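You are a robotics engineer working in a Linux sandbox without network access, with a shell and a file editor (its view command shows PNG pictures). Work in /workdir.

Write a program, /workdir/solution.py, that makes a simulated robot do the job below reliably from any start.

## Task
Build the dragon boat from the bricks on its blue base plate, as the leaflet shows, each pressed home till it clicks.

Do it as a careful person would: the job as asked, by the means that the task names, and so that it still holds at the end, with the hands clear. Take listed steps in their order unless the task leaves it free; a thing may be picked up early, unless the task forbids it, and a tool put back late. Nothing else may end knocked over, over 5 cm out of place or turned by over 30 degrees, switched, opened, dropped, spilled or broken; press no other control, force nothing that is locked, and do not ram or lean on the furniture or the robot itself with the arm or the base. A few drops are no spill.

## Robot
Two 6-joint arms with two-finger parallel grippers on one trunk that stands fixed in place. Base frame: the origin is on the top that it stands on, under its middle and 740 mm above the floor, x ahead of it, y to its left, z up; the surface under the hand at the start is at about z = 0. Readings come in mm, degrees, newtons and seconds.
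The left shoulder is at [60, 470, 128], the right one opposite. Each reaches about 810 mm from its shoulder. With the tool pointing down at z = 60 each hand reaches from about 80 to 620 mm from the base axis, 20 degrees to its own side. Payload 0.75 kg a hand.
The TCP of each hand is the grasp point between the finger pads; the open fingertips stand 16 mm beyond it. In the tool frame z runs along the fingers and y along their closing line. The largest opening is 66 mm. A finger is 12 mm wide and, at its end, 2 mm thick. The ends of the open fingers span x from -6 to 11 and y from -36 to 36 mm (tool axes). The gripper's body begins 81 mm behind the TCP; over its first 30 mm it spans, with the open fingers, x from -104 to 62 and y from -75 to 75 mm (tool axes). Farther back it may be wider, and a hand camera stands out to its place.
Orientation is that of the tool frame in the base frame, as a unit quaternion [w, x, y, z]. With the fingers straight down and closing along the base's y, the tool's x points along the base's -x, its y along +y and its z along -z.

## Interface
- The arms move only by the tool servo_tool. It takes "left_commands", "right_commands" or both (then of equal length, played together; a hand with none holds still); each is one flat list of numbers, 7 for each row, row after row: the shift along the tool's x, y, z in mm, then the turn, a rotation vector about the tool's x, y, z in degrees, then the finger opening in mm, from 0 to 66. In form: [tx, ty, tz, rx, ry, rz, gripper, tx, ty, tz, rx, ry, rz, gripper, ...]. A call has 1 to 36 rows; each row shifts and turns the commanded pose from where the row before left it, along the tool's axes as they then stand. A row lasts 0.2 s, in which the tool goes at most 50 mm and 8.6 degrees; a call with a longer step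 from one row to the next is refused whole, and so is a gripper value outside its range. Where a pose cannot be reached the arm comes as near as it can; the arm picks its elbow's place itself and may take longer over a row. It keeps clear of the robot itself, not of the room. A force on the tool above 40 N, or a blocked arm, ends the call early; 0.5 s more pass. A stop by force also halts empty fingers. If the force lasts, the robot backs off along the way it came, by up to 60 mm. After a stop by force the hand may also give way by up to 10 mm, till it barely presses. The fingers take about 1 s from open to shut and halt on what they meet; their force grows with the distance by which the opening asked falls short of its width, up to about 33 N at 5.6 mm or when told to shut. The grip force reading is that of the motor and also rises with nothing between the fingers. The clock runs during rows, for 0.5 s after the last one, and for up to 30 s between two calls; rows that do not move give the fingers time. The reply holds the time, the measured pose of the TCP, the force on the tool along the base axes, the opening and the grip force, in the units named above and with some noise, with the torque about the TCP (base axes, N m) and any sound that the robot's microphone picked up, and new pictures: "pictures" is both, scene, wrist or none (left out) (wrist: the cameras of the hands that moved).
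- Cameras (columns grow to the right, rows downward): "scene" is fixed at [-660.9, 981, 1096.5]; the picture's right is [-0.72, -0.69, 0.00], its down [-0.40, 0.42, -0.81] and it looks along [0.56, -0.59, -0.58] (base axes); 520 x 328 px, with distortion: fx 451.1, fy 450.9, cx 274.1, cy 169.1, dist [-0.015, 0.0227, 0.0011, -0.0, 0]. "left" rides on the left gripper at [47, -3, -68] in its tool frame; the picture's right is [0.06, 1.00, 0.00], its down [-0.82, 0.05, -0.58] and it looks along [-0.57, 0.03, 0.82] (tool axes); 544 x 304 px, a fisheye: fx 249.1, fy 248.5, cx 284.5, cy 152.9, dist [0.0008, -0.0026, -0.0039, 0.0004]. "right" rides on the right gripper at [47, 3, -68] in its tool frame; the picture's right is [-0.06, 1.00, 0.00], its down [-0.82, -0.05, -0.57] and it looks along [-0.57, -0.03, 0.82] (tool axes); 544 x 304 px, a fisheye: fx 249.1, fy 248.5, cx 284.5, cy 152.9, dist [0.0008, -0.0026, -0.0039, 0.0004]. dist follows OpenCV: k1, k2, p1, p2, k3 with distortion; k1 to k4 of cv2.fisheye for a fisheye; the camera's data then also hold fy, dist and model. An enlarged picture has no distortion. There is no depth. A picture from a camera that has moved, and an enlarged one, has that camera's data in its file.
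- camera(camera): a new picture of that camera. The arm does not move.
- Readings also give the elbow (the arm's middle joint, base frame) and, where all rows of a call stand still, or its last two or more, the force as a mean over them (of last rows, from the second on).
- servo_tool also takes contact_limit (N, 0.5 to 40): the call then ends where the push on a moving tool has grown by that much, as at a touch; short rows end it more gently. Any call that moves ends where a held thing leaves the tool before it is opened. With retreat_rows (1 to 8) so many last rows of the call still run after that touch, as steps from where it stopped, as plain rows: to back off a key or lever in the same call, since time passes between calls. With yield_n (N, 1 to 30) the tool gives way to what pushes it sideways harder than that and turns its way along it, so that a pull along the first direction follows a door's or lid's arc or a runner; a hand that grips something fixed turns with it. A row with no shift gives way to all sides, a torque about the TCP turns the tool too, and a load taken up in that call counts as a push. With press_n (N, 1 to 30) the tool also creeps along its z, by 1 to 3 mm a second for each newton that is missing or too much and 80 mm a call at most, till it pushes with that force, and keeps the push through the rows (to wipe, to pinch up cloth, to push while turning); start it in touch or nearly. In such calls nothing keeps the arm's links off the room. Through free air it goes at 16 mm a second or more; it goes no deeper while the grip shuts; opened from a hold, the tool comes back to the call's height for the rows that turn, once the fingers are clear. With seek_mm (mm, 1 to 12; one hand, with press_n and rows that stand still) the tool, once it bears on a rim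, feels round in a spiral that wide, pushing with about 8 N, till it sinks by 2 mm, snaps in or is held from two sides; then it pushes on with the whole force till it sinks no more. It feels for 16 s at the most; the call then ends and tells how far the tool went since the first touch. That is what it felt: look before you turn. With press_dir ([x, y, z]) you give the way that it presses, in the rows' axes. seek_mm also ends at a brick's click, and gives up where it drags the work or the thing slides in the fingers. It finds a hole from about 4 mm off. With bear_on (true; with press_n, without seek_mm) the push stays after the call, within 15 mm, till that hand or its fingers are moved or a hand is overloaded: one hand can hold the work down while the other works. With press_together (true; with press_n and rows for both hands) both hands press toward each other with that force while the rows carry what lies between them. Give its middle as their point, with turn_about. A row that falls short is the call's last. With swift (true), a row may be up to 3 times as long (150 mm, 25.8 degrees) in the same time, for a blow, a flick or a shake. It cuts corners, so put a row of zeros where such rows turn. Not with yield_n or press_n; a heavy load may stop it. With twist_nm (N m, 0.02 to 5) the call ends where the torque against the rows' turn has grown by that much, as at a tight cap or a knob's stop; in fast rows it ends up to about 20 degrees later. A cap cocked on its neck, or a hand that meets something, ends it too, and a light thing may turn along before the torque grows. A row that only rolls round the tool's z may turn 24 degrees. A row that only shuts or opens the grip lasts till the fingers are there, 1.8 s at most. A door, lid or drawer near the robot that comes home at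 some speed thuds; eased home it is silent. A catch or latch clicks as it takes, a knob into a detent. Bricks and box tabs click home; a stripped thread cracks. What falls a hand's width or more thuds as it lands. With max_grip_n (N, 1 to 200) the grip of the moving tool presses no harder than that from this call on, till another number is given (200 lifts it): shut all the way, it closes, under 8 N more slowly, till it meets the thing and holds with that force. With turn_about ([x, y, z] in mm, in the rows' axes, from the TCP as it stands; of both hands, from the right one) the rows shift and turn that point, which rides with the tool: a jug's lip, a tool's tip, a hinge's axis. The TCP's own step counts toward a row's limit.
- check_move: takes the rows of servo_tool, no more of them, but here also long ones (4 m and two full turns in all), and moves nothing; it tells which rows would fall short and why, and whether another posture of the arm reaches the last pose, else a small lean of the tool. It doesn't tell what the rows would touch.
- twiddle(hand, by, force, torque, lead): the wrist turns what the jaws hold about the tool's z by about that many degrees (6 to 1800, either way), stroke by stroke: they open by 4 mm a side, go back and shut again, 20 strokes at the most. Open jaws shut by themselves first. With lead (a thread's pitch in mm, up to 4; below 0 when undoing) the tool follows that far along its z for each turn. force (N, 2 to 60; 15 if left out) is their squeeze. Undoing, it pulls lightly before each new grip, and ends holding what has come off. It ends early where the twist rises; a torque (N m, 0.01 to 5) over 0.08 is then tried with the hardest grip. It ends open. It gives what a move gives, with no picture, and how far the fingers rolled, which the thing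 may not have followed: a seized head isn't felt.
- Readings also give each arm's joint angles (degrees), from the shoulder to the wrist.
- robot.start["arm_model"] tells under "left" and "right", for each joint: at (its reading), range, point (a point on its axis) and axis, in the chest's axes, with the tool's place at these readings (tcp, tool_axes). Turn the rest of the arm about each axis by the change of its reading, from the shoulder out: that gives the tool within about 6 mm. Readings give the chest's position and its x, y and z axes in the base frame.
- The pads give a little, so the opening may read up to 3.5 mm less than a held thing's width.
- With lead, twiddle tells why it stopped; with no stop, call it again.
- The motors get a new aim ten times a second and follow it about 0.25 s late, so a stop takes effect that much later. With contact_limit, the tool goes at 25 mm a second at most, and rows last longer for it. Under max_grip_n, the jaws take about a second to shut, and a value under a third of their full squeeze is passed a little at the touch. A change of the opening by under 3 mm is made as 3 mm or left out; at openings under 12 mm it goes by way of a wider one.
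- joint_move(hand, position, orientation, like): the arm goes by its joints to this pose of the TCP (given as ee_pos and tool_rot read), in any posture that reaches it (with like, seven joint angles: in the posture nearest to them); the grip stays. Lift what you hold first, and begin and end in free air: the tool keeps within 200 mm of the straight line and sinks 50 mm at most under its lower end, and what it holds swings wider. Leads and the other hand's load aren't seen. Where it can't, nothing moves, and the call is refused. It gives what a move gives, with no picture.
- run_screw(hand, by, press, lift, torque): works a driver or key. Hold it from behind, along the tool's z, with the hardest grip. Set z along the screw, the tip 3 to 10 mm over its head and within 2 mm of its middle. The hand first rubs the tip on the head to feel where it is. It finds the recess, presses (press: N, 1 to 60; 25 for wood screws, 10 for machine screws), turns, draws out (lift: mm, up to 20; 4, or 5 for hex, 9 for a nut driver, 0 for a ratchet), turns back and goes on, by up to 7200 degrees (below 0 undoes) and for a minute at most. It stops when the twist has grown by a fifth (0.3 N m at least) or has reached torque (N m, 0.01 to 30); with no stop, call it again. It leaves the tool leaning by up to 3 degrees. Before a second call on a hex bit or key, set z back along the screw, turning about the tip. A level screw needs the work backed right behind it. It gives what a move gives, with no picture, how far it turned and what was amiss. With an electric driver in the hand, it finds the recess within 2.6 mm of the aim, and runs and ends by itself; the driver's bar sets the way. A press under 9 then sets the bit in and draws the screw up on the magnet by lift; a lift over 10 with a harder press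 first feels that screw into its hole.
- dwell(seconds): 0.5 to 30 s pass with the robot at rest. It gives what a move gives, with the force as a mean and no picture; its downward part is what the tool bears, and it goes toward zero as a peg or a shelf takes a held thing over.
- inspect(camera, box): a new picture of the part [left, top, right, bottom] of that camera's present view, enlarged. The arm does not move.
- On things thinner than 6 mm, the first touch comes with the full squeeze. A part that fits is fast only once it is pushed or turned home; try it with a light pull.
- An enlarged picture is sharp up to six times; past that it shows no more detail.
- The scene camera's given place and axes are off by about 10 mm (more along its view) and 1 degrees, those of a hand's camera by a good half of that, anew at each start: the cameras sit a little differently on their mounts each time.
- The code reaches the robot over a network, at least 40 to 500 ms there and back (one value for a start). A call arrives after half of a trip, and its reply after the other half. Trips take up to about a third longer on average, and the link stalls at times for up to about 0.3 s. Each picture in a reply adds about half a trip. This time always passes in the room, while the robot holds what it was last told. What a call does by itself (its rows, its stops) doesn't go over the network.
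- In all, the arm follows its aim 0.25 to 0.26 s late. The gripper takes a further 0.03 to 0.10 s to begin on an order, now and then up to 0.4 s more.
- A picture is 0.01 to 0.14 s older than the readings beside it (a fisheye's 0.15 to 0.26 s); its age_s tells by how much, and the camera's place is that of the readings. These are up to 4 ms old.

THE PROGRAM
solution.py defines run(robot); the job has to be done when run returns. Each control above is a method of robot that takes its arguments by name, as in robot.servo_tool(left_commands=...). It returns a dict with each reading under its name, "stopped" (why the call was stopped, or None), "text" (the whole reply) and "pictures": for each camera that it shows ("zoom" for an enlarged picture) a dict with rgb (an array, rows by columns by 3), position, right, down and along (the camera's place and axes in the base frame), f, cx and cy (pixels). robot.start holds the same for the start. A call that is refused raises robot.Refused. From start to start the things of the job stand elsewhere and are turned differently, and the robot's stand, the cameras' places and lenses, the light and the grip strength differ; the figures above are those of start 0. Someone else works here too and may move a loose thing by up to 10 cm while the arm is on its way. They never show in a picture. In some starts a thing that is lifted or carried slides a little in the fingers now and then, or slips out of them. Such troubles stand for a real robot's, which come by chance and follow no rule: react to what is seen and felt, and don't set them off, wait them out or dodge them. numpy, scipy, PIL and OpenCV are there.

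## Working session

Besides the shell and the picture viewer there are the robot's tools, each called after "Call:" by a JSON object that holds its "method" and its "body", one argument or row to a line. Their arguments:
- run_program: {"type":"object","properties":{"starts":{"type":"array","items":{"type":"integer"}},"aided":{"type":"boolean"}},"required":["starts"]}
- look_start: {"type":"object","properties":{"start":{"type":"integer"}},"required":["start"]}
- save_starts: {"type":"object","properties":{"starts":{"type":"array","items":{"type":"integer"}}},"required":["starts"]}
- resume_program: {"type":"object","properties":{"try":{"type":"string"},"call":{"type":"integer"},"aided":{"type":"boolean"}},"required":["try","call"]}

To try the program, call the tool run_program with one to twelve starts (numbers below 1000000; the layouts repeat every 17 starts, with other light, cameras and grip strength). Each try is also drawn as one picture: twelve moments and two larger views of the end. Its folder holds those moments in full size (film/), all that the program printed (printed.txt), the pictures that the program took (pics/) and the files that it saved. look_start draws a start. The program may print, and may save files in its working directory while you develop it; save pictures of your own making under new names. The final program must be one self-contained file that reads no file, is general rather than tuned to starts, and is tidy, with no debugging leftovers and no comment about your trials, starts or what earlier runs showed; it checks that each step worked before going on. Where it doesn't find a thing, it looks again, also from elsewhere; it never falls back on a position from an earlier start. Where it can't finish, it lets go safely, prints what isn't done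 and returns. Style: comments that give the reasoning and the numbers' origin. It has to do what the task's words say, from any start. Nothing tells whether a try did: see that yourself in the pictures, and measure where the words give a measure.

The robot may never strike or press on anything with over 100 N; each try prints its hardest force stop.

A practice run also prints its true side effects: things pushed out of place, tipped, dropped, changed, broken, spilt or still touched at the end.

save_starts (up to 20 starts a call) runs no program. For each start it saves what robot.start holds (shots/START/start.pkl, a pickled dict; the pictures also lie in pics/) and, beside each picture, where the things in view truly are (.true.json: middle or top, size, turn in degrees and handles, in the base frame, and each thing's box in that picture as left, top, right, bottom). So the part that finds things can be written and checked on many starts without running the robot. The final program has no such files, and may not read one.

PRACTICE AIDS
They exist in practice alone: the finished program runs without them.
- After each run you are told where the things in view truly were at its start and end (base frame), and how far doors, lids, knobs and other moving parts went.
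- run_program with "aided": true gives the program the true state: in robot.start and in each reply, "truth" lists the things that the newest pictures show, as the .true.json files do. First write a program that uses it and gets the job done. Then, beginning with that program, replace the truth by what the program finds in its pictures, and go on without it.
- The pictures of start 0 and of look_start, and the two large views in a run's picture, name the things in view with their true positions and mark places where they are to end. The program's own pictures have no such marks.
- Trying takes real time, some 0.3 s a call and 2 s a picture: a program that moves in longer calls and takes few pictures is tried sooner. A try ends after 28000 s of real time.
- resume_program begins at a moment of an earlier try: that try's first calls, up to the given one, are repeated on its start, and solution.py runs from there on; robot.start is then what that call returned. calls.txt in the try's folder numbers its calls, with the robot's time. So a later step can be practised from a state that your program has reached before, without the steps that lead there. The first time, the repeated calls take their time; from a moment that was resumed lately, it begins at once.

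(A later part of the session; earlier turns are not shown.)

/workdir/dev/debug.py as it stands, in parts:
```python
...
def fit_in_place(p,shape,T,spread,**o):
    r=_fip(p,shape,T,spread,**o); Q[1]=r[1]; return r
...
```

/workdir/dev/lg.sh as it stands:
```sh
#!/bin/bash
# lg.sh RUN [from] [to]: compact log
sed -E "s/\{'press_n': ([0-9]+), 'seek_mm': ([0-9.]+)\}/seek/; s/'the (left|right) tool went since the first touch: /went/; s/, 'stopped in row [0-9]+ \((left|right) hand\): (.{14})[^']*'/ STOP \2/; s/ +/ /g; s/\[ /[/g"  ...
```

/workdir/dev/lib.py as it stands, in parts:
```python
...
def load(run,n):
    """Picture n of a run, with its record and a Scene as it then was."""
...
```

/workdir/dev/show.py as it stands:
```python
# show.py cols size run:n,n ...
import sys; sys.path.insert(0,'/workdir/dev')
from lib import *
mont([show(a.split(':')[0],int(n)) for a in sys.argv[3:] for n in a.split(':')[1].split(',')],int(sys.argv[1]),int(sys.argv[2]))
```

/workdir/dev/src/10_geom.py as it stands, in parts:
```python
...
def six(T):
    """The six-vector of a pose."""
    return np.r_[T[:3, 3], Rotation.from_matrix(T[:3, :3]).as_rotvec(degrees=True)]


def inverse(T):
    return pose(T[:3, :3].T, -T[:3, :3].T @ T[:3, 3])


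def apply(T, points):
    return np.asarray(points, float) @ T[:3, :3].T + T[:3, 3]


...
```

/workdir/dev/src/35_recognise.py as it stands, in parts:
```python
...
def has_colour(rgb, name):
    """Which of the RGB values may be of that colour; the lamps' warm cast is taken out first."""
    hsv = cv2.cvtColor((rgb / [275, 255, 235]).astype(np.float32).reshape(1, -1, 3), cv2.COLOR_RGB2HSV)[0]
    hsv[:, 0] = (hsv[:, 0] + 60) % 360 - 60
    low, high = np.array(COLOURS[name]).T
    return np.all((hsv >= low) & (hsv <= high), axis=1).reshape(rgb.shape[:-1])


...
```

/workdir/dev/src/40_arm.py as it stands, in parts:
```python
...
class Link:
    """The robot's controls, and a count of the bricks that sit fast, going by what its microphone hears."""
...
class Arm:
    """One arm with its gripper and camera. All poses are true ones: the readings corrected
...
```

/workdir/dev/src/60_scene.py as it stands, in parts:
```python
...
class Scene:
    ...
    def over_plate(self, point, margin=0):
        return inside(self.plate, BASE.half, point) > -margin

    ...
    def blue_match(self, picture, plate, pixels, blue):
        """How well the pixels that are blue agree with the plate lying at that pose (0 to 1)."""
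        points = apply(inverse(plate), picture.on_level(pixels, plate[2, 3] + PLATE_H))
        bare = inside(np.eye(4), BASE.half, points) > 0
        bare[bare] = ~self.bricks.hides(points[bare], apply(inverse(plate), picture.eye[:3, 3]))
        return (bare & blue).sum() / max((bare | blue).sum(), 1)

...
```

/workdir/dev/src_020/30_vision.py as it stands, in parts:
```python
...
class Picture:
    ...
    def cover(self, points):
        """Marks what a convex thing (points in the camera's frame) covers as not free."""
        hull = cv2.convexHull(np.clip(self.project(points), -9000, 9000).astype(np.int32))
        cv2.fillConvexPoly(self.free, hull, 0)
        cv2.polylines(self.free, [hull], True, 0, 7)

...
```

View /workdir/tmp/a.png

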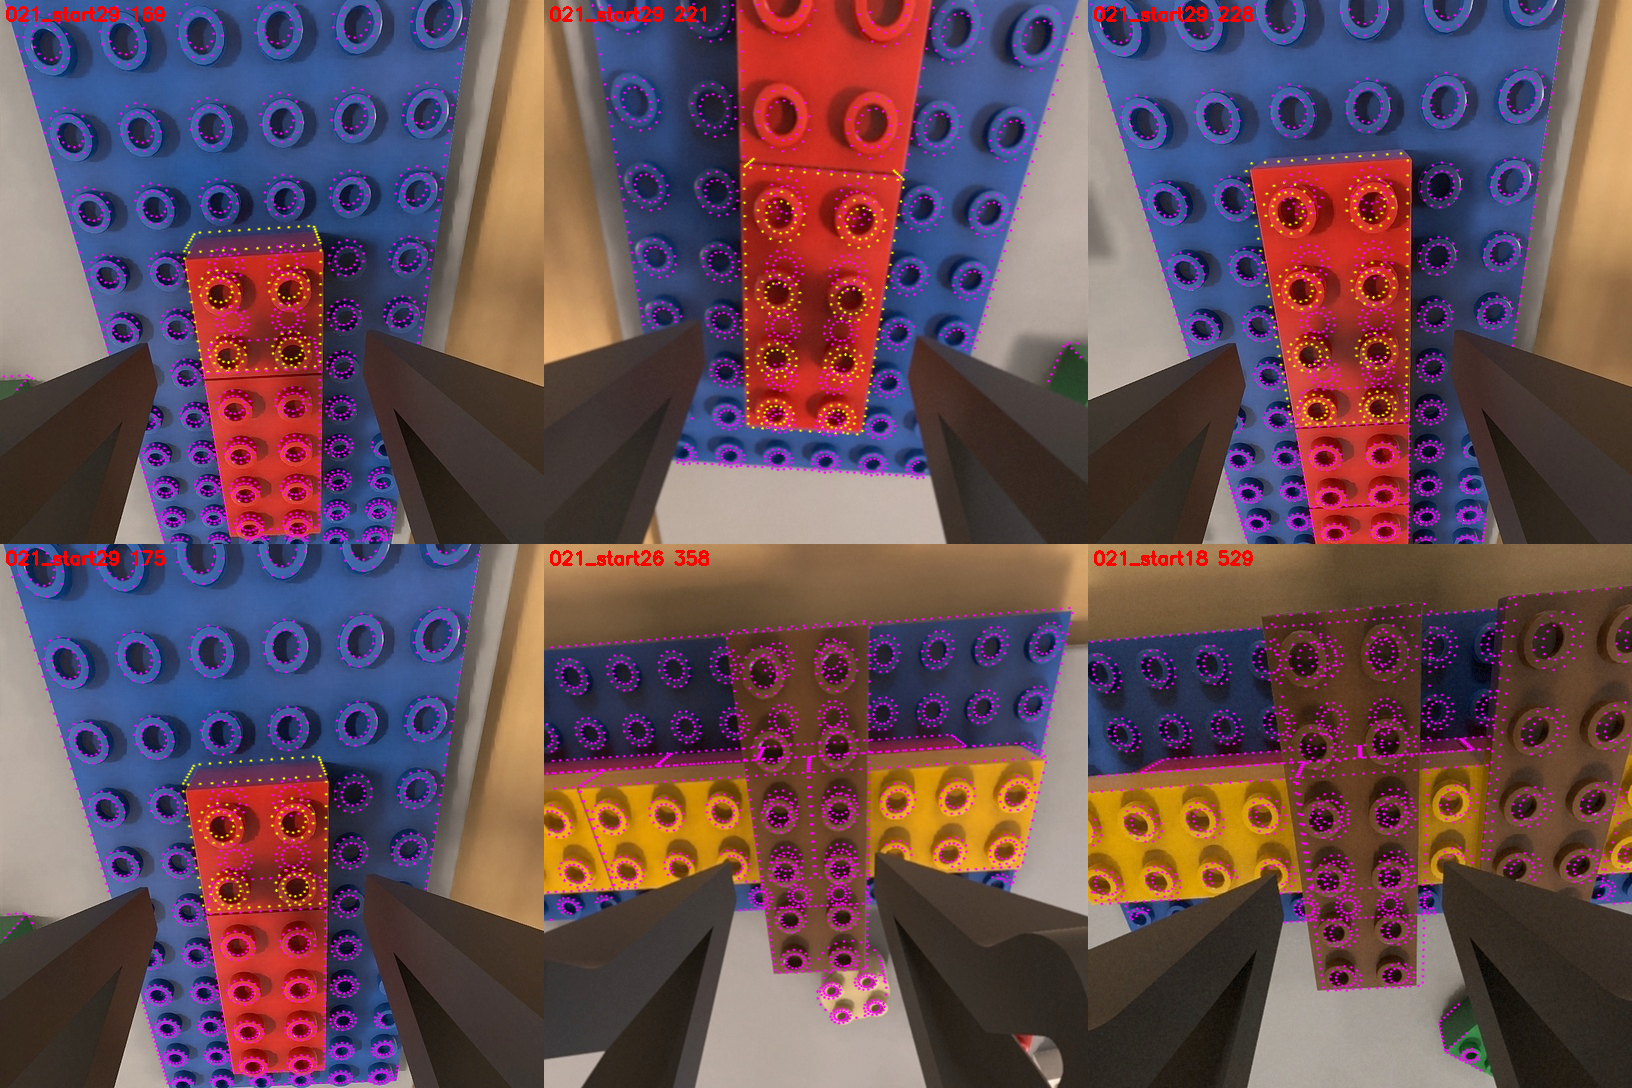

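```bash
cd /workdir && cat > tmp/t1.py <<'E'
exec(open('/workdir/dev/lib.py').read())
import copy
for run,n in [('021_start29',169),('021_start29',221),('021_start29',228),('021_start26',358),('021_start18',529),('021_start21',680)]:
    p,m,sc=load(run,n)
    for cov in (0,1):
        if cov:
            for q in sc.loose:
                if sc.over_plate(q.middle): p.cover(apply(inverse(p.eye)@q.T,q.kind.extremes))
        pixels = np.argwhere(p.free[::8, ::8])[:, ::-1] * 8
        blue = has_colour(p.rgb[pixels[:, 1], pixels[:, 0]], 'blue')
        T,q=fit_in_place(p,sc.boat,sc.plate,(5,5,5,3,3,3))
        print(run,n,cov,'q %.2f match %.2f'%(q,sc.blue_match(p,T,pixels,blue)),blue.sum(),six(inverse(sc.plate)@T))
E
python tmp/t1.py; cat runs/021_start33/log.txt; cat dev/src/50_calibrate.py; python dev/show.py 5 400 021_start33:$(ls runs/021_start33/p0*.jpg | sed 's/.*p0*\([0-9]*\).jpg/\1/' | paste -sd,)
```

```text
021_start29 169 0 q 0.91 match 0.87 2135 [-1.05 -0.4   1.72 -0.03 -0.16 -0.07]
021_start29 169 1 q 0.97 match 0.97 2107 [-1.05 -0.4   1.72 -0.03 -0.16 -0.07]
021_start29 221 0 q 0.75 match 0.69 1461 [-0.69 -0.59 -0.05 -0.02  0.02  0.04]
021_start29 221 1 q 0.92 match 0.96 1437 [-0.69 -0.59 -0.06 -0.01  0.02  0.04]
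021_start29 228 0 q 0.84 match 0.76 1980 [-0.46  0.08 -0.1   0.14  0.05 -0.02]
021_start29 228 1 q 0.97 match 0.96 1924 [-0.46  0.08 -0.1   0.14  0.06 -0.02]
021_start26 358 0 q 0.70 match 0.62 638 [ 0.32  0.5  -0.06 -0.02  0.02 -0.1 ]
021_start26 358 1 q 0.91 match 0.87 623 [ 0.32  0.51 -0.07 -0.01  0.02 -0.1 ]
021_start18 529 0 q 0.70 match 0.49 439 [ 1.94 -0.12 -0.02  0.05 -0.04  0.01]
021_start18 529 1 q 0.91 match 0.80 418 [ 1.95 -0.13 -0.03  0.04 -0.04  0.01]
021_start21 680 0 q 0.72 match 0.68 677 [ 1.62 -0.52 -0.16  0.01  0.    0.61]
021_start21 680 1 q 0.91 match 0.93 651 [ 1.62 -0.51 -0.16  0.02 -0.    0.61]
  19 find_boat [147.2 -92.5   5.1   8.9  -2.6 -98.2]
  49   !! calibrate the base plate does not show well enough to calibrate the arms
  50 cpu 5 t160


# ---------------------------------------------------------------- calibration

def find_fingers(arm):
    """Sets the camera's mount from where the open fingers show. Returns whether they were found."""
    picture, outline = arm.look(CLOSE, past_fingers=False), finger_outline(arm.opening)
    given = inverse(arm.given_mount)
    # The mount may be a centimetre off, and twice that along the view: first seek the shift
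    # with which it is darkest just inside the outline.
    guesses = np.mgrid[-17:18:1.2, -17:18:1.2, -30:31:2.5].reshape(3, -1).T
    light = np.log(picture.rgb.max(2) + np.float32(10))
    outside, inside = (picture.sample(light, picture.project(
        apply(given, outline.points + way * outline.bright) + guesses[:, None])) for way in (0.9, -0.9))
    guess = guesses[np.minimum(outside - inside, 0.6).mean(1).argmax()]
    T, quality = fit(picture, outline, shift(*guess) @ given, (3, 3, 3, 0.3, 0.3, 0.3), (1.5, 1, 0.7, 0.5))
    if quality > 0.7:
        arm.mount = arm.finger_mount = inverse(T)
    return quality > 0.7


def solve_arms(arms, series):
    """Finds the joints' zero errors and the cameras' tilts that make all sightings of the plate agree.

    Each series lists (arm, joint readings, plate in the camera's frame) while the plate lay still.
    Returns the plate's pose in the last series and the worst disagreement in mm.
    """
    guesses = [arm.forward(joints + arm.offsets) @ arm.mount @ seen for arm, joints, seen in (s[0] for s in series)]

    def unpack(v):
        parts = dict(zip(arms, v[:24].reshape(2, 12)))
        mounts = {arm: shift(*TIP) @ nudge(p[6:]) @ shift(*-TIP) @ arm.finger_mount for arm, p in parts.items()}
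        return parts, mounts, [T @ nudge(w) for T, w in zip(guesses, v[24:].reshape(-1, 6))]

    def misses(v):
        parts, mounts, plates = unpack(v)
        # A sighting is good to 0.4 mm and 0.15 degrees. The plate lies as level as that, unless it
        # hangs over the mat's edge: so a large tilt stops counting.
        gaps = [six(inverse(plate) @ arm.forward(joints + parts[arm][:6]) @ mounts[arm] @ seen)
                for plate, sightings in zip(plates, series) for arm, joints, seen in sightings]
        tilts = np.degrees([T[2, :2] for T in plates]).ravel() / 0.15
        return np.r_[(gaps / np.repeat([0.4, 0.15], 3)).ravel(), tilts / np.sqrt(1 + (tilts / 3) ** 2),
                     [(T[2, 3] - MAT) / 0.5 for T in plates], v[:24] / np.tile(np.repeat([3, 3, 0.5, 0.7], 3), 2)]

    start = np.r_[arms[0].offsets, np.zeros(6), arms[1].offsets, np.zeros(6 + 6 * len(series))]
    result = least_squares(misses, start)
    parts, mounts, plates = unpack(result.x)
    for arm in arms:
        arm.offsets, arm.mount = parts[arm][:6], mounts[arm]
    return plates[-1], 0.4 * np.abs(result.fun[:6 * sum(map(len, series))]).max()
```

View /workdir/tmp/a.png

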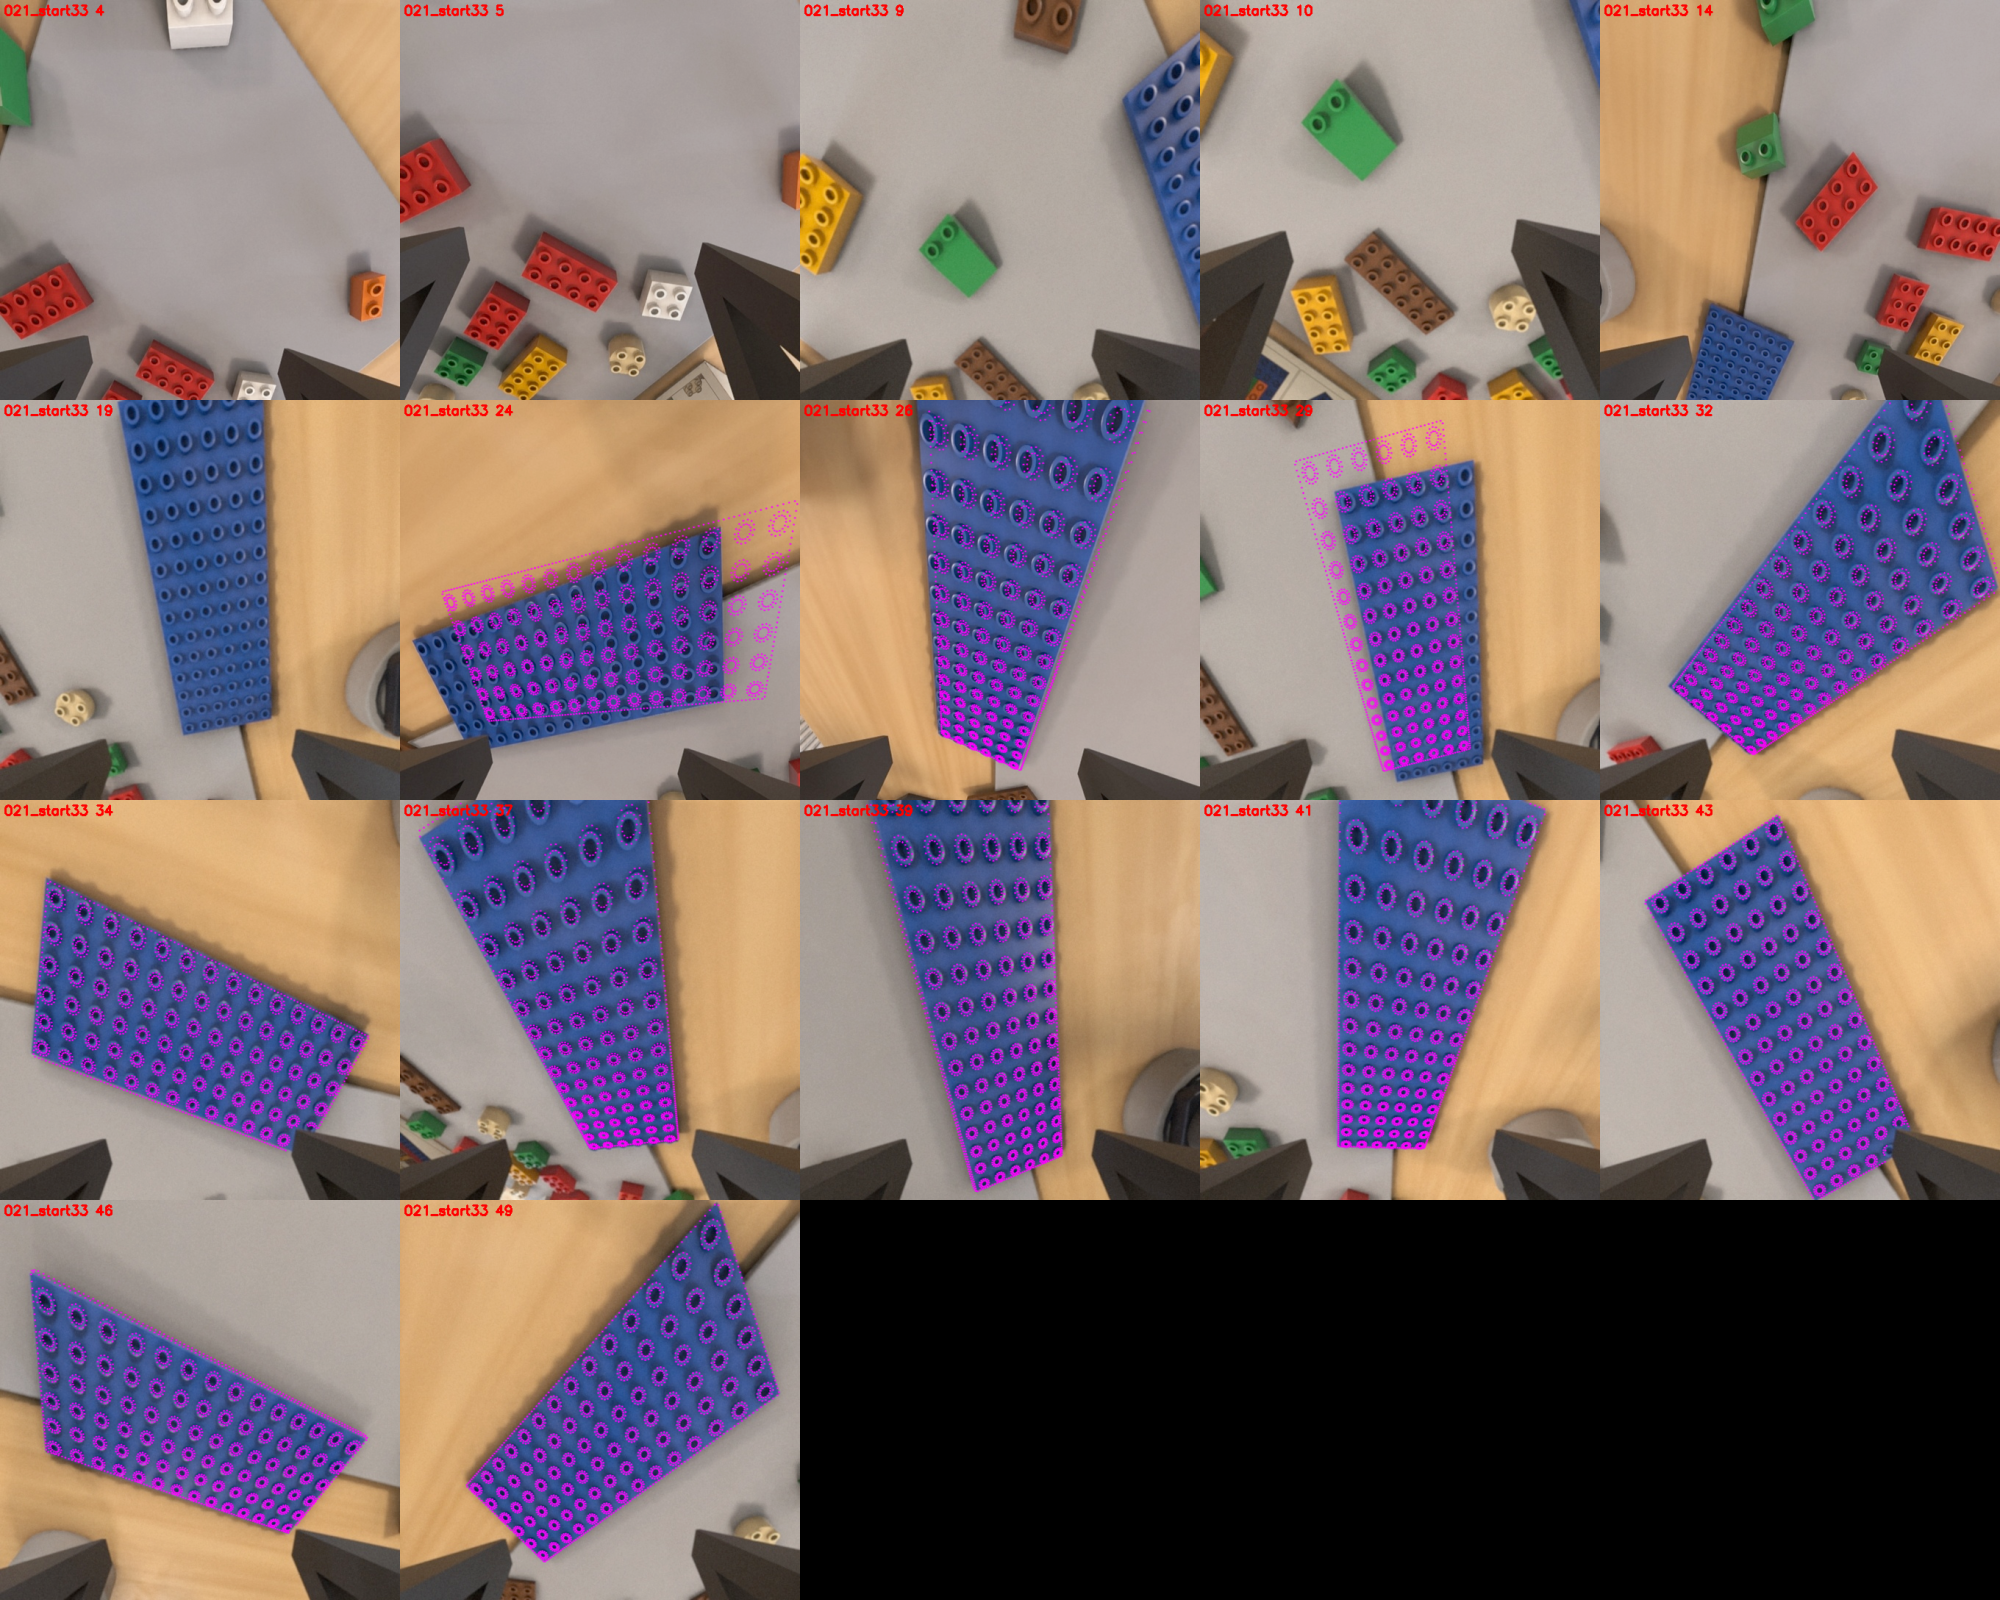

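```bash
cd /workdir && dev/lg.sh 021_start21 519 680 | cut -c1-130
```

```text
 519 held [-0.2 -0.3 -0. 0.3 0.3] q 0.92 g 30.7
 519 press right brown 2x6 plate
 523 rel [2.4 2.7 29.3 0.3 -0.8 -0.3] hand [-0.2 -0.3 -0.1 0.1 0.4] q 0.91 0.92 plate [196.6 -3.9 9.4 -89.9]
 527 rel [3. 1.8 7.7 0.1 -0.2 0. ] hand [-0.2 -0.3 -0.1 0.1 0.4] q 0.91 0.92 plate [196.7 -4.2 9.4 -89.9]
 529 rel [2.5 2.1 7.9 0.1 -0.1 0.1] hand [-0.2 -0.3 -0.1 0.1 0.4] q 0.91 0.92 plate [196.7 -4.1 9.4 -89.9]
 531 rel [3.5 1.5 6.7 -0.2 -0.3 0.1] hand [-0.2 -0.3 -0.1 0.1 0.4] q 0.90 0.91 plate [196.8 -4.1 9.7 -89.9]
 533 rel [3.6 1.9 7.2 -0.2 -0.3 0.1] hand [-0.2 -0.3 -0.1 0.1 0.4] q 0.91 0.92 plate [196.8 -4.1 9.7 -89.9]
 534 touch F [-0.5, -1.5, 5.7]
 535 rel [2.7 3.1 4.5 -0. -0.3 -0.1] hand [-0.3 -0.3 -0.1 0.2 0.4] q 0.91 0.91 plate [196.5 -4.1 9.4 -89.9]
 536 bear 1.7 [1.2 1. 4.4 -0.2]
 537 rub * [-1.9 -1.6] -> [1.2 0.9 4.3 -0.2] lead [0.6 -0.5 -0.4]
 538 rub [-1.6 -1.2] -> [1.1 1. 4.4 -0. ] lead [0.5 -0.7 -0.2]
 539 rub [-1.5 -1.3] -> [-0.9 0.6 4.2 -0. ] lead [0.6 -0.7 -0.2]
 540 rub [1.4 -0.9] -> [-0.8 0.3 4.1 -0. ] lead [0.6 0.7 -0.2]
 541 rub [1.2 -0.5] -> [1. -0.8 4.1 -0. ] lead [0.4 0.5 -0.2]
 542 rub * [-2.8 1.2] -> [-0.3 -0.4 4. 0.1] lead [0. -0.4 -0.2]
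 543 rub [-1. 0.7] -> [-0.3 -0.4 3.9 0.1] lead [0.1 -0.7 0.1]
 544 rub [-1. 0.6] -> [-0.4 -0.4 3.9 0.1] lead [-0.2 -1. 0.3]
 545 rub [-0.9 0.7] -> [-0.4 -0.4 3.9 0.1] lead [-0.3 -1.1 0.4]
 546 rub [-0.9 0.7] -> [-0.5 -0.3 3.9 -0. ] lead [-0.1 -0.9 0.2]
 547 rel [-0.7 2.7 4.1 -0.2 0.1 -0.2] hand [-0.2 -0.3 -0.1 0.1 0.4] q 0.90 0.92 plate [195.5 -5.7 9.5 -89.9]
 548 bear 1.5 [-2.3 0.8 3.9 -0.1]
 549 rub * [3.3 -0. ] -> [-0.8 0.6 4.1 -0. ] lead [-0.1 0.3 -0.3]
 550 rub [1.3 0.4] -> [-0.8 0.6 4.1 -0. ] lead [-0.3 0.6 0.2]
 551 rub [1.3 0.4] -> [-0.2 0.6 4.1 0.2] lead [-0.2 0.7 0.3]
 552 rub [0.6 0.6] -> [-0.3 0.5 3.9 0.1] lead [-0.1 0.8 0.3]
 553 rub [0.6 0.7] -> [-0.2 0.5 3.9 0.1] lead [-0.4 0.9 0.4]
 554 rub * [2. -0.9] -> [-0.2 0.4 3.8 -0. ] lead [0.1 0.6 0.2]
 555 rub [1.5 -0.6] -> [0.2 0.4 3.9 -0. ] lead [0.1 0.9 -0.2]
 556 rub [1.2 -0.6] -> [0.2 0.3 3.8 -0. ] lead [0.2 1.2 -0.3]
 557 rub [1.2 -0.5] -> [0.6 0.2 3.9 -0. ] lead [0.3 1. -0.3]
 558 rub [0.7 -0.5] -> [0.8 0.2 3.9 -0. ] lead [0.4 0.9 -0.4]
 559 rub * [-1.5 -1.8] -> [0.9 0.2 3.8 0.1] lead [0.4 -0.3 -0.1]
 560 rub [-1.2 -1.4] -> [0.9 0.2 3.9 -0.1] lead [0.4 -0.4 -0.1]
 561 rub [-1.2 -1.4] -> [0.8 0.1 3.9 -0. ] lead [0.4 -0.5 -0.1]
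 562 rub [-1.2 -1.3] -> [0.8 0.2 3.9 -0.1] lead [0.5 -0.7 -0.2]
 563 rub [-1.1 -1.3] -> [-0.3 -0.3 4. -0.1] lead [0.8 -0.6 -0.4]
 564 rub * [-1.5 0.7] -> [-0.3 -0.2 3.9 -0. ] lead [-0. -0.6 -0.3]
 565 rub [-1.1 0.4] -> [-0.3 -0.2 3.9 -0. ] lead [-0. -0.9 -0.4]
 566 rub [-1.1 0.3] -> [-0.3 -0.2 3.9 -0. ] lead [0.1 -1.1 -0.4]
 567 rub [-1.1 0.3] -> [-0.3 -0.2 3.8 -0. ] lead [0.1 -0.9 -0.4]
 568 rub [-1. 0.3] -> [-0.4 -0.2 3.8 0.2] lead [0.1 -1.2 -0.3]
 569 rel [-0.7 2.4 4.1 -0.5 -0.2 0.1] hand [-0.2 -0.3 -0.2 -0. 0.4] q 0.90 0.91 plate [195.4 -7.6 9.4 -89.9]
 573 rel [2.8 3. 8. -0.1 -0.2 0. ] hand [-0.3 -0.3 -0.2 -0.1 0.4] q 0.91 0.92 plate [195.4 -7.7 9.3 -89.9]
 576 rel [2.1 2.5 7.6 -0.1 0.3 -0. ] hand [-0.2 -0.3 -0.2 -0.1 0.4] q 0.90 0.92 plate [195.4 -7.6 9.4 -89.9]
 578 rel [2.2 2.7 8.6 -0.1 0.2 -0. ] hand [-0.2 -0.3 -0.2 -0.1 0.4] q 0.91 0.91 plate [195.3 -7.5 9.4 -89.9]
 580 rel [3.4 2.1 7.8 0. -0.3 -0. ] hand [-0.3 -0.3 -0.2 -0.1 0.4] q 0.91 0.93 plate [195.2 -7.5 9.4 -89.9]
 581 touch F [1.1, -1.3, 5.4]
 582 rel [3.5 1.9 4.2 -0.1 -0.1 -0.1] hand [-0.2 -0.3 -0.2 -0. 0.4] q 0.91 0.92 plate [195.2 -7.6 9.4 -89.9]
 583 rub * [-4.4 -2.3] -> [-1.1 -1.3 4. 0.5] lead [0.5 -0.7 -0. ]
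 584 rub [1.4 1.7] -> [-0.7 -1.5 4. 0.6] lead [-0.5 0.1 0.8]
 585 rub [1. 1.9] -> [0.5 -1.6 4.3 0. ] lead [-0.4 -0.3 0.6]
 586 rub [-0.6 2.1] -> [0.6 -1.5 4.4 -0.1] lead [-0.6 -0.6 0.4]
 587 rub [-0.8 2. ] -> [0.1 -1. 4.1 -0.1] lead [-0.6 -0.7 0.1]
 588 rub * [-1.6 1.8] -> [-0.2 -0.7 3.9 -0.1] lead [-0.4 -0.6 -0.2]
 589 rub [-1. 1.1] -> [-0.2 -0.6 3.8 -0.1] lead [-0.6 -0.9 -0.3]
 590 rub [-1. 0.9] -> [-0.4 -0.5 3.8 0.1] lead [-0.5 -1. -0.2]
 591 rub [-0.9 0.9] -> [-0.5 -0.4 3.6 0.3] lead [-0.5 -1. 0.4]
 592 rub [-0.8 0.8] -> [-0.5 -0.4 3.6 0.1] lead [-0.5 -1. 0.5]
 593 rel [0.1 1.2 4.1 0.2 -0.4 0.2] hand [-0.2 -0.3 -0.3 1.4 0.4] q 0.92 0.91 plate [195.3 -8.5 9.3 -89.9]
 594 bear 1.5 [-1.4 -0.7 3.9 0.1]
 595 rub * [2.1 2.2] -> [-0.1 -0.4 4.2 -0. ] lead [-0.6 0.2 0.3]
 596 rub [0.2 1.7] -> [-0.2 -0.2 4.2 0.1] lead [-1.1 -0.4 0.5]
 597 rub [0.3 1.5] -> [-0.1 -0.2 4.2 -0.1] lead [-1.1 -0.5 0.4]
 598 rub [0.2 1.5] -> [-0.2 -0.1 4.2 0.2] lead [-0.8 -0.2 -0.1]
 599 rub [0.3 1.4] -> [-0.2 -0.1 4.2 0.3] lead [-0.9 -0.3 0.5]
 600 rub * [2.1 0.2] -> [1.3 0. 4. -0.1] lead [-0.4 0.2 0.2]
 601 rub [-0.9 -0.1] -> [1.5 0. 4. -0.1] lead [0.2 -0.5 -0.3]
 602 rub [-1.1 -0.1] -> [1.5 0.1 3.9 -0.1] lead [0.1 -0.6 -0.3]
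 603 rub [-1.1 -0.1] -> [1.4 0.1 3.8 0.1] lead [0.1 -0.8 -0.1]
 604 rub [-1. -0.2] -> [1.4 0. 3.9 -0.1] lead [0. -1.2 0.2]
 605 rub * [-2.2 -1.3] -> [1.4 0. 3.9 -0. ] lead [0.3 -0.3 -0.1]
 606 rub [-1.8 -1.1] -> [1.3 0.1 3.9 -0. ] lead [0.3 -0.8 0. ]
 607 rub [-1.7 -1.1] -> [1. -0.2 3.8 -0.1] lead [0.2 -1. -0.1]
 608 rub [-1.4 -0.8] -> [0.9 -0.2 3.8 0.1] lead [0.5 -1.1 -0.2]
 609 rub [-1.3 -0.8] -> [0.8 -0.2 3.9 -0.1] lead [0.5 -0.8 0.2]
 610 rub * [-2.7 0.3] -> [0.7 -0.3 3.9 -0.1] lead [0.1 -0.9 -0.3]
 611 rub [-2.1 0.3] -> [0.7 -0.3 3.9 0.1] lead [0.2 -1.4 -0.1]
 612 rub [-2.1 0.3] -> [0.6 -0.3 3.8 0.1] lead [0.1 -1.4 0.4]
 613 rub [-2. 0.4] -> [0.5 -0.3 3.8 0.1] lead [0.2 -1.4 0.5]
 614 rub [-1.9 0.4] -> [0.4 -0.3 3.8 -0.1] lead [0.2 -1.3 0.4]
 615 rel [0.1 1.2 4.1 -1.8 -0.4 -0.1] hand [-0.2 -0.3 -0.4 2.1 0.4] q 0.93 0.91 plate [196.1 -10.4 9.3 -90. ]
 619 rel [2.4 2. 7. -0.1 -0.2 0.2] hand [-0.2 -0.3 -0.4 2.1 0.4] q 0.92 0.92 plate [196.2 -10.5 9.6 -90. ]
 621 rel [3.2 1.9 6.4 -0.1 -0.2 0.1] hand [-0.2 -0.3 -0.4 2.1 0.4] q 0.92 0.92 plate [196.1 -10.4 9.4 -90. ]
 623 rel [2.6 2.1 6.8 -0. -0.1 0.1] hand [-0.2 -0.3 -0.4 2.1 0.4] q 0.92 0.91 plate [196.2 -10.7 9.5 -90. ]
 625 rel [3.8 1.7 7.2 -0.1 -0.4 0.1] hand [-0.2 -0.3 -0.4 2.1 0.4] q 0.92 0.92 plate [196.1 -10.5 9.4 -90. ]
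 626 touch F [0.8, -1.0, 0.2]
 627 rel [3.4 1.9 4.4 -0.1 -0.3 -0.4] hand [-0.2 -0.3 -0.4 2.1 0.4] q 0.92 0.92 plate [196.3 -10.5 9.3 -90. ]
 628 bear 1.6 [1.5 -0.7 4.1 -0.4]
 629 rub * [-2.5 1.1] -> [-0.2 -0.2 4.1 -0.2] lead [-0. -0.2 -0.5]
 630 rub * [-1.6 0.5] -> [-0.3 -0. 4.1 -0.1] lead [-0. -0.5 -0.3]
 631 rub [-1.1 0.1] -> [-0.3 -0. 4.1 -0.1] lead [0.2 -0.8 -0.4]
 632 rub [-1.1 0.1] -> [-1.2 0.2 4. -0. ] lead [0.2 -0.8 -0.4]
 633 rub [0.7 -0.5] -> [-0.8 0.1 4. -0.1] lead [0.3 0.2 -0.5]
 634 rel [0.8 2.4 4.2 0.3 0.3 -0.1] hand [-0.2 -0.3 -0.4 2.2 0.3] q 0.91 0.91 plate [195.8 -10.3 9.4 -90. ]
 635 bear 1.5 [-0. 0.2 4.1 -0. ]
 636 rub * [0. 1.6] -> [-0.1 0.1 4. -0. ] lead [-0.3 -0.3 0.1]
 637 rub [0.1 1.2] -> [-0. 0.1 4. -0. ] lead [-0.6 -0.5 0.2]
 638 rub [0.1 1.2] -> [-0.1 0.1 4.1 -0. ] lead [-0.5 -0.4 0. ]
 639 rub [0.1 1.2] -> [-0. 0.2 4.1 0.1] lead [-0.6 -0.5 0.2]
 640 rub [0.1 1.1] -> [-0.5 1. 4.3 0.2] lead [-0.3 -0.5 0.1]
 641 rub * [2.2 -1.6] -> [-0. 1. 4. -0.3] lead [0.2 0.8 -0. ]
 642 rub [1.3 -1.3] -> [2.6 0.2 4.1 -0.5] lead [0.2 0.5 -0.6]
 643 rub [-2.2 -0.3] -> [2.3 0.4 4. 0.1] lead [0.2 -0.5 -0.4]
 644 rub [-1.9 -0.5] -> [1.9 0.3 3.8 -0.3] lead [0.1 -1. 0.1]
 645 rub [-1.5 -0.5] -> [1.5 0.4 3.7 -0.3] lead [0.3 -0.9 -0.5]
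 646 rub * [-2.2 -1.9] -> [1.5 0.4 3.8 -0.5] lead [0.3 -0.7 -0.5]
 647 rub [-1.9 -1.5] -> [1.3 0.3 3.8 -0.2] lead [0.7 -1. -0.7]
 648 rub [-1.7 -1.4] -> [1.3 0.3 3.9 -0.3] lead [0.7 -1. -0.7]
 649 rub [-1.7 -1.5] -> [1.4 0.3 3.9 -0. ] lead [0.9 -1.2 -0.7]
 650 rub [-1.8 -1.4] -> [1.3 0.2 3.9 0.1] lead [0.8 -1. -0.4]
 651 rub * [-3.2 -0.2] -> [1. 0.4 4. -0.5] lead [0.4 -1. -0.3]
 652 rub [-2.4 -0.5] -> [1. 0.3 4. -0.2] lead [0.7 -1.4 -0.6]
 653 rub [-2.4 -0.3] -> [1. 0.3 4.1 -0.1] lead [0.8 -1.3 -0.7]
 654 rub [-2.4 -0.4] -> [1. 0.2 4. -0. ] lead [0.8 -1.3 -0.6]
 655 rub [-2.4 -0.3] -> [0.9 0.2 4. -0. ] lead [0.9 -1.3 -0.6]
 656 rel [-0.5 3. 4.2 -2.3 0.6 -0.2] hand [-0.1 -0.3 -0.5 2.7 0.4] q 0.93 0.92 plate [195.2 -13.1 9.2 -89.8]
 661 rel [3.2 1.9 8.1 -0. -0.3 -0.1] hand [-0.1 -0.3 -0.5 2.7 0.4] q 0.93 0.92 plate [195.1 -13.3 9.6 -89.9]
 663 rel [3.2 1.7 7.1 -0. -0.2 -0. ] hand [-0.1 -0.3 -0.5 2.7 0.4] q 0.93 0.93 plate [195.3 -13.3 9.6 -89.9]
 665 rel [3.2 1.6 7.6 -0. -0.3 -0. ] hand [-0.1 -0.3 -0.5 2.7 0.4] q 0.93 0.93 plate [195.3 -13.3 9.6 -89.9]
 667 rel [3.6 1.4 7.9 -0.1 -0.4 -0. ] hand [-0.1 -0.3 -0.5 2.7 0.4] q 0.93 0.93 plate [195. -13.6 9.3 -89.9]
 668 touch F [-1.6, -4.6, 3.0]
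 669 rel [2.9 0.5 4.2 -0.2 -0.1 -0.1] hand [-0.2 -0.3 -0.5 2.7 0.4] q 0.93 0.92 plate [195. -13.4 9.4 -89.9]
 670 rub * [-3.9 -0.7] -> [-0.4 -2.1 3.9 0.2] lead [0.4 -0.5 -0.4]
 671 rub [0.5 2.6] -> [-1.4 -1.7 3.2 -0. ] lead [-0.5 -0.3 0.1]
 672 rub [1.8 2. ] -> [-1.1 -1.5 2.9 0.1] lead [-0.5 0.4 0. ]
 673 rub [1.4 1.9] -> [-0.7 -1.4 3. 0.1] lead [-0.8 0.7 0.2]
 674 rub [0.9 1.9] -> [-0.1 -0.8 3. 0.3] lead [-0.9 0.6 0.4]
 675 send servo_tool t1377 ['heard: click']
 675 push 14 F [0.1, -0.7, 16.1] [-0.2 -0.9 -0.4 -0.2] fast 7 t1377
 680 !! press_home the boat is not where it was seen
```

```bash
cd /workdir && dev/lg.sh 021_start18 176 262 | cut -c1-150; dev/lg.sh 021_start24 60 150 | cut -c1-200
```

```text
 176 rub [1.9 0.8] -> [-0.2 -0.6 3.3 -0.1] lead [-0.2 -0.2 0.1]
 177 push 14 F [-1.1, 2.2, 19.1] [-0.3 -0.1 2.7 0. ] fast 0 t459
 178 send servo_tool t461 ['heard: click']
 178 push 20 F [-1.1, 1.8, 21.8] [-0.6 -0. -0.2 0. ] fast 1 t461
 182 BUILT 1 [0. 0. 0. 0. 0. 0.] fast 1 t468 0.93
 182 take right red 2x2 brick [395.7 -88.4 10. ] up [0. -0. 1.] yaw 22 tilt -0 rel -0
 194 held [0.1 -0.6 1.8 -0.1 0.2] q 0.92 g 30.3
 194 press right red 2x2 brick
 198 rel [1.8 1.8 29.5 0.3 0.2 0. ] hand [0.2 -0.6 4.3 -0.3 0.2] q 0.86 0.96 plate [205. -2.4 10.2 -90.1]
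 200 rel [1.5 0.7 27.6 0.1 0. -0. ] hand [0.2 -0.6 4.3 -0.3 0.2] q 0.87 0.96 plate [204.9 -2.1 10.1 -90. ]
 209 rel [2. -1.1 8.3 -0.2 18.2 0.3] hand [0.5 -0.5 2.3 18. 0.2] q 0.87 0.97 plate [205.3 0.9 9.8 -90.1]
 209 !! press_home the red 2x2 brick has slid in the fingers
 214 find_boat [205.1 0.5 10. 0.2 0. -90.1]
 214 put_down right red 2x2 brick
 214 spot [283.4 9. 9.1] lean 0 -> 0
 221 take left red 2x2 brick [283.9 10.9 10.1] up [-0. 0. 1.] yaw -90 tilt 0 rel -0
 242 held [0.1 -0.6 0.1 0. 0.2] q 0.86 g 30.3
 242 press left red 2x2 brick
 246 rel [1. -0.3 33.7 -0. -0.1 -0. ] hand [0.1 -0.6 0.1 -0.1 0.3] q 0.86 0.97 plate [205.3 0.6 10.2 -90.1]
 249 rel [1.1 -0.8 27.5 -0. 0.2 0.1] hand [0.2 -0.6 0. -0.1 0.3] q 0.89 0.97 plate [205.3 0.4 10.1 -90.1]
 251 rel [2.2 -0.5 6.8 -0. 0.5 0.1] hand [0.4 -0.6 -0.2 0.3 0.3] q 0.82 0.98 plate [205.4 0.4 9.9 -90.1]
 252 touch F [2.8, -9.0, 1.3]
 253 rel [2.1 -0.9 4.3 -0. -0.3 0.1] hand [0.4 -0.6 -0.2 0.3 0.2] q 0.83 0.97 plate [205.1 0.3 10.1 -90.1]
 254 rub * [-3. 1.3] -> [-0.7 0.2 3.3 0.2] lead [0.4 0.5 -0.2]
 255 send servo_tool t634 ['heard: click']
 255 push 14 F [-0.2, 2.0, 16.8] [-0.9 0.6 -0.4 0.1] fast 2 t634
 259 !! press_home the boat is not where it was seen
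 61 calibrated [224.1 -0.3 9.7 0.3 -0.2 -89.8] [array([1.4, -0.5, -0.1, -1.9, 1.6, 1.5]), array([-1.4, -0.3, -0.2, 2.8, 1.1, -0.9])]
 89 again orange 1x2 brick [151.1 -297.2 45.9] [0.3 0.9 0. ] -> False
 91 again orange 1x2 brick [143.7 -286.8 8.2] [-1. 0. 0.] -> (array([145.5, -284.1, 7.5]), array([-1., 0., -0.]))
 91 survey 20 missing []
 91 take right orange 1x2 brick [155.1 -285.1 7.7] up [-1. 0. -0.] yaw -13 tilt 38 rel -53
 94 again orange 1x2 brick [145.5 -284.1 7.5] [-1. 0. -0.] -> (array([144.8, -283.4, 8.2]), array([1., -0., 0.]))
 128 held [-0.7 -0.1 3.5 46.1 0. ] q 0.87 g 30.4
 128 put_down right orange 1x2 brick
 128 spot [313.9 -19.3 9. ] lean 0 -> 0
 136 take left red 2x4 brick [313.5 198.2 9.8] up [0. -0. 1.] yaw 89 tilt 0 rel -0
 150 held [-0.8 0.5 0.3 -0.2 -0.1] q 0.87 g 30.4
 150 press left red 2x4 brick
```

Call:
{"method": "save_starts", "body": {
  "starts": [21,25,29,26]
}}

```text
shots/21: start.pkl, pics/000_scene.true.json, pics/000_right.true.json, pics/000_left.true.json
shots/25: start.pkl, pics/000_scene.true.json, pics/000_right.true.json, pics/000_left.true.json
shots/29: start.pkl, pics/000_scene.true.json, pics/000_right.true.json, pics/000_left.true.json
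shots/26: start.pkl, pics/000_scene.true.json, pics/000_right.true.json, pics/000_left.true.json
```

```bash
cd /workdir && cat > tmp/t2.py <<'E'
exec(open('/workdir/dev/lib.py').read())
class R: pass
for s in (21,25,29,26,0,1,2,3,4,5,6,7,8):
    try: st=pickle.load(open('shots/%d/start.pkl'%s,'rb'))
    except Exception as e: continue
    r=R(); r.start=st; l=Link(r)
    for side in ('left','right'):
        a=Arm(l,side); print(s,side,a.given_mount[:3,3],six(a.given_mount)[3:],st[side+'_ee_pos'],st[side+'_tool_rot'],a.joints,st[side+'_joint angles'])
print({k:v for k,v in st['pictures']['left'].items() if k!='rgb'})
E
python tmp/t2.py
```

```text
21 left [ 46.77  -3.   -68.33] [-28.   -26.6   83.43] [347.5, 58.8, 215.6] [-0.008, 0.004, 1.0, 0.01] [-55.    33.34  43.27  -0.09 104.85 -54.57] [55.0, 33.4, 0.0, 43.1, 0.1, 104.9, 54.6]
21 right [ 45.92   2.28 -68.9 ] [-26.8  -28.52  90.15] [281.9, -214.2, 316.7] [-0.006, -0.002, 1.0, -0.008] [ 49.11  -0.83  73.89  -0.09 108.08  48.85] [49.1, -0.7, 0.0, 73.7, 0.0, 108.1, 48.8]
25 left [ 46.74  -2.57 -68.3 ] [-28.18 -26.38  83.62] [322.9, 141.8, 217.3] [-0.007, 0.004, 1.0, 0.008] [-51.28  12.79  75.39  -0.05  93.05 -50.83] [51.3, 12.9, 0.0, 75.3, 0.0, 93.1, 50.8]
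25 right [ 46.34   3.46 -68.82] [-26.88 -28.49  90.24] [332.3, -114.6, 217.0] [-0.007, -0.004, 1.0, -0.008] [52.51 18.67 66.83  0.07 95.72 52.06] [52.5, 18.8, 0.0, 66.6, 0.1, 95.9, 52.0]
29 left [ 47.41  -2.61 -68.5 ] [-27.99 -26.52  83.69] [349.0, 50.3, 214.5] [-0.006, 0.002, 1.0, 0.01] [-55.48  35.93  38.93   0.09 106.47 -55.23] [55.5, 36.1, 0.0, 38.7, 0.0, 106.6, 55.1]
29 right [ 48.01   3.36 -68.77] [-26.86 -28.55  90.22] [334.0, -250.4, 218.2] [-0.006, -0.002, 1.0, -0.006] [38.77 -1.01 93.15 -0.11 88.82 38.55] [38.7, -0.9, 0.0, 93.1, 0.0, 88.9, 38.5]
26 left [ 47.23  -3.1  -68.22] [-28.06 -26.48  83.58] [341.2, 87.5, 216.2] [-0.007, 0.004, 1.0, 0.01] [-53.69  25.34  56.56   0.04  99.5  -53.23] [53.7, 25.4, 0.0, 56.4, 0.0, 99.6, 53.2]
26 right [ 47.02   2.21 -68.5 ] [-26.95 -28.58  90.19] [353.8, -221.1, 217.8] [-0.009, -0.003, 1.0, -0.007] [40.24  5.72 84.88  0.05 90.7  39.9 ] [40.2, 5.8, 0.0, 84.8, 0.1, 90.6, 39.9]
0 left [ 46.93  -2.8  -68.12] [-28.17 -26.54  83.53] [343.4, 79.5, 215.0] [-0.007, 0.004, 1.0, 0.01] [-54.04  27.37  53.49   0.03 100.55 -53.58] [54.0, 27.4, 0.0, 53.4, 0.0, 100.5, 53.6]
0 right [ 46.28   2.71 -68.61] [-26.95 -28.6   90.3 ] [351.0, -225.7, 216.9] [-0.008, -0.003, 1.0, -0.007] [40.03  4.67 86.41 -0.03 90.14 39.69] [40.0, 4.8, 0.0, 86.3, 0.0, 90.2, 39.7]
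1 left [ 47.24  -3.14 -68.41] [-28.16 -26.43  83.52] [322.4, 145.1, 217.0] [-0.007, 0.003, 1.0, 0.009] [-51.09  12.25  76.2    0.03  92.86 -50.74] [51.1, 12.3, 0.0, 76.1, 0.0, 92.9, 50.8]
1 right [ 46.42   1.98 -68.79] [-26.98 -28.53  90.24] [305.1, -178.2, 289.3] [-0.006, -0.002, 1.0, -0.008] [ 50.01   6.43  70.18  -0.07 104.53  49.76] [50.0, 6.5, 0.0, 70.1, 0.0, 104.5, 49.7]
2 left [ 46.9   -2.51 -68.2 ] [-28.09 -26.55  83.56] [349.8, 44.9, 215.0] [-0.006, 0.003, 1.0, 0.01] [-55.75  38.03  35.07   0.08 108.23 -55.38] [55.7, 38.0, 0.0, 35.2, 0.0, 108.1, 55.3]
2 right [ 46.23   2.45 -68.61] [-26.99 -28.68  90.18] [355.0, -218.9, 217.1] [-0.009, -0.002, 1.0, -0.006] [40.33  6.13 84.48  0.14 90.62 40.1 ] [40.4, 6.2, 0.0, 84.4, 0.1, 90.6, 40.1]
3 left [ 47.13  -3.04 -68.01] [-28.   -26.46  83.63] [345.5, 70.2, 214.8] [-0.007, 0.004, 1.0, 0.009] [-54.45  29.77  49.52  -0.05 102.01 -54.  ] [54.4, 29.8, 0.0, 49.4, 0.1, 102.0, 54.0]
3 right [ 46.72   1.77 -69.28] [-26.8  -28.52  90.3 ] [310.4, -167.5, 238.9] [-0.006, -0.003, 1.0, -0.008] [50.41  7.25 78.85 -0.06 95.05 50.06] [50.4, 7.4, 0.0, 78.6, 0.0, 95.2, 50.1]
4 left [ 47.67  -2.7  -68.41] [-28.16 -26.5   83.54] [346.9, 62.6, 215.2] [-0.008, 0.004, 1.0, 0.01] [-54.81  32.15  45.4   -0.09 103.91 -54.37] [54.8, 32.2, 0.0, 45.3, 0.1, 103.9, 54.4]
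4 right [ 48.23   3.14 -68.87] [-26.88 -28.59  90.27] [362.2, -332.5, 262.5] [-0.009, -0.002, 1.0, -0.004] [24.46 -4.27 88.45  0.01 96.95 24.23] [24.5, -4.2, 0.0, 88.3, 0.0, 97.0, 24.3]
5 left [ 47.53  -2.84 -68.3 ] [-28.1  -26.38  83.58] [346.7, 60.9, 214.9] [-0.007, 0.004, 1.0, 0.009] [-54.95  32.36  45.09  -0.06 103.85 -54.51] [55.0, 32.5, 0.0, 44.8, 0.1, 104.0, 54.5]
5 right [ 47.81   3.02 -68.78] [-26.84 -28.49  90.21] [280.8, -215.6, 303.5] [-0.006, -0.002, 1.0, -0.007] [ 49.05  -1.98  77.86  -0.01 105.17  48.82] [49.0, -1.8, 0.0, 77.7, 0.0, 105.3, 48.8]
6 left [ 46.7   -2.94 -68.41] [-28.   -26.44  83.56] [329.7, 127.7, 264.0] [-0.006, 0.003, 1.0, 0.009] [-51.81  17.58  59.38   0.1  104.28 -51.44] [51.7, 17.7, 0.0, 59.2, 0.0, 104.4, 51.4]
6 right [ 46.55   2.21 -68.49] [-26.85 -28.63  90.23] [311.8, -164.7, 290.6] [-0.007, -0.003, 1.0, -0.007] [ 50.43   9.68  65.54   0.11 105.91  50.12] [50.4, 9.8, 0.0, 65.4, 0.1, 105.9, 50.1]
7 left [ 47.13  -2.71 -68.11] [-27.99 -26.44  83.54] [335.2, 109.4, 215.2] [-0.007, 0.004, 1.0, 0.01] [-52.68  20.13  64.95   0.06  96.32 -52.21] [52.7, 20.2, 0.0, 64.9, 0.0, 96.3, 52.2]
7 right [ 46.75   3.68 -68.92] [-26.85 -28.53  90.19] [284.1, -210.9, 287.5] [-0.007, -0.002, 1.0, -0.008] [ 49.14  -1.45  80.37   0.   102.29  48.91] [49.1, -1.4, 0.0, 80.3, 0.0, 102.3, 48.9]
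8 left [ 46.93  -3.14 -68.21] [-28.09 -26.35  83.71] [326.0, 135.5, 238.8] [-0.007, 0.004, 1.0, 0.009] [-51.52  14.67  68.57   0.02  98.07 -51.06] [51.5, 14.8, 0.0, 68.5, 0.0, 98.1, 51.1]
8 right [ 46.1   2.  -69.1] [-26.92 -28.4   90.36] [369.3, -193.3, 217.6] [-0.008, -0.003, 1.0, -0.007] [41.81 11.65 76.93  0.01 92.64 41.47] [41.8, 11.8, 0.0, 76.7, 0.0, 92.7, 41.4]
{'position': array([280. , 131.5, 307.6]), 'right': array([-0.05,  1.  ,  0.02]), 'down': array([0.83, 0.03, 0.56]), 'along': array([ 0.56,  0.05, -0.83]), 'f': 249.1, 'cx': 284.5, 'cy': 152.9, 'fy': 248.5, 'dist': array([ 0., -0., -0.,  0.]), 'model': 'fisheye', 'age_s': 0.194}
```

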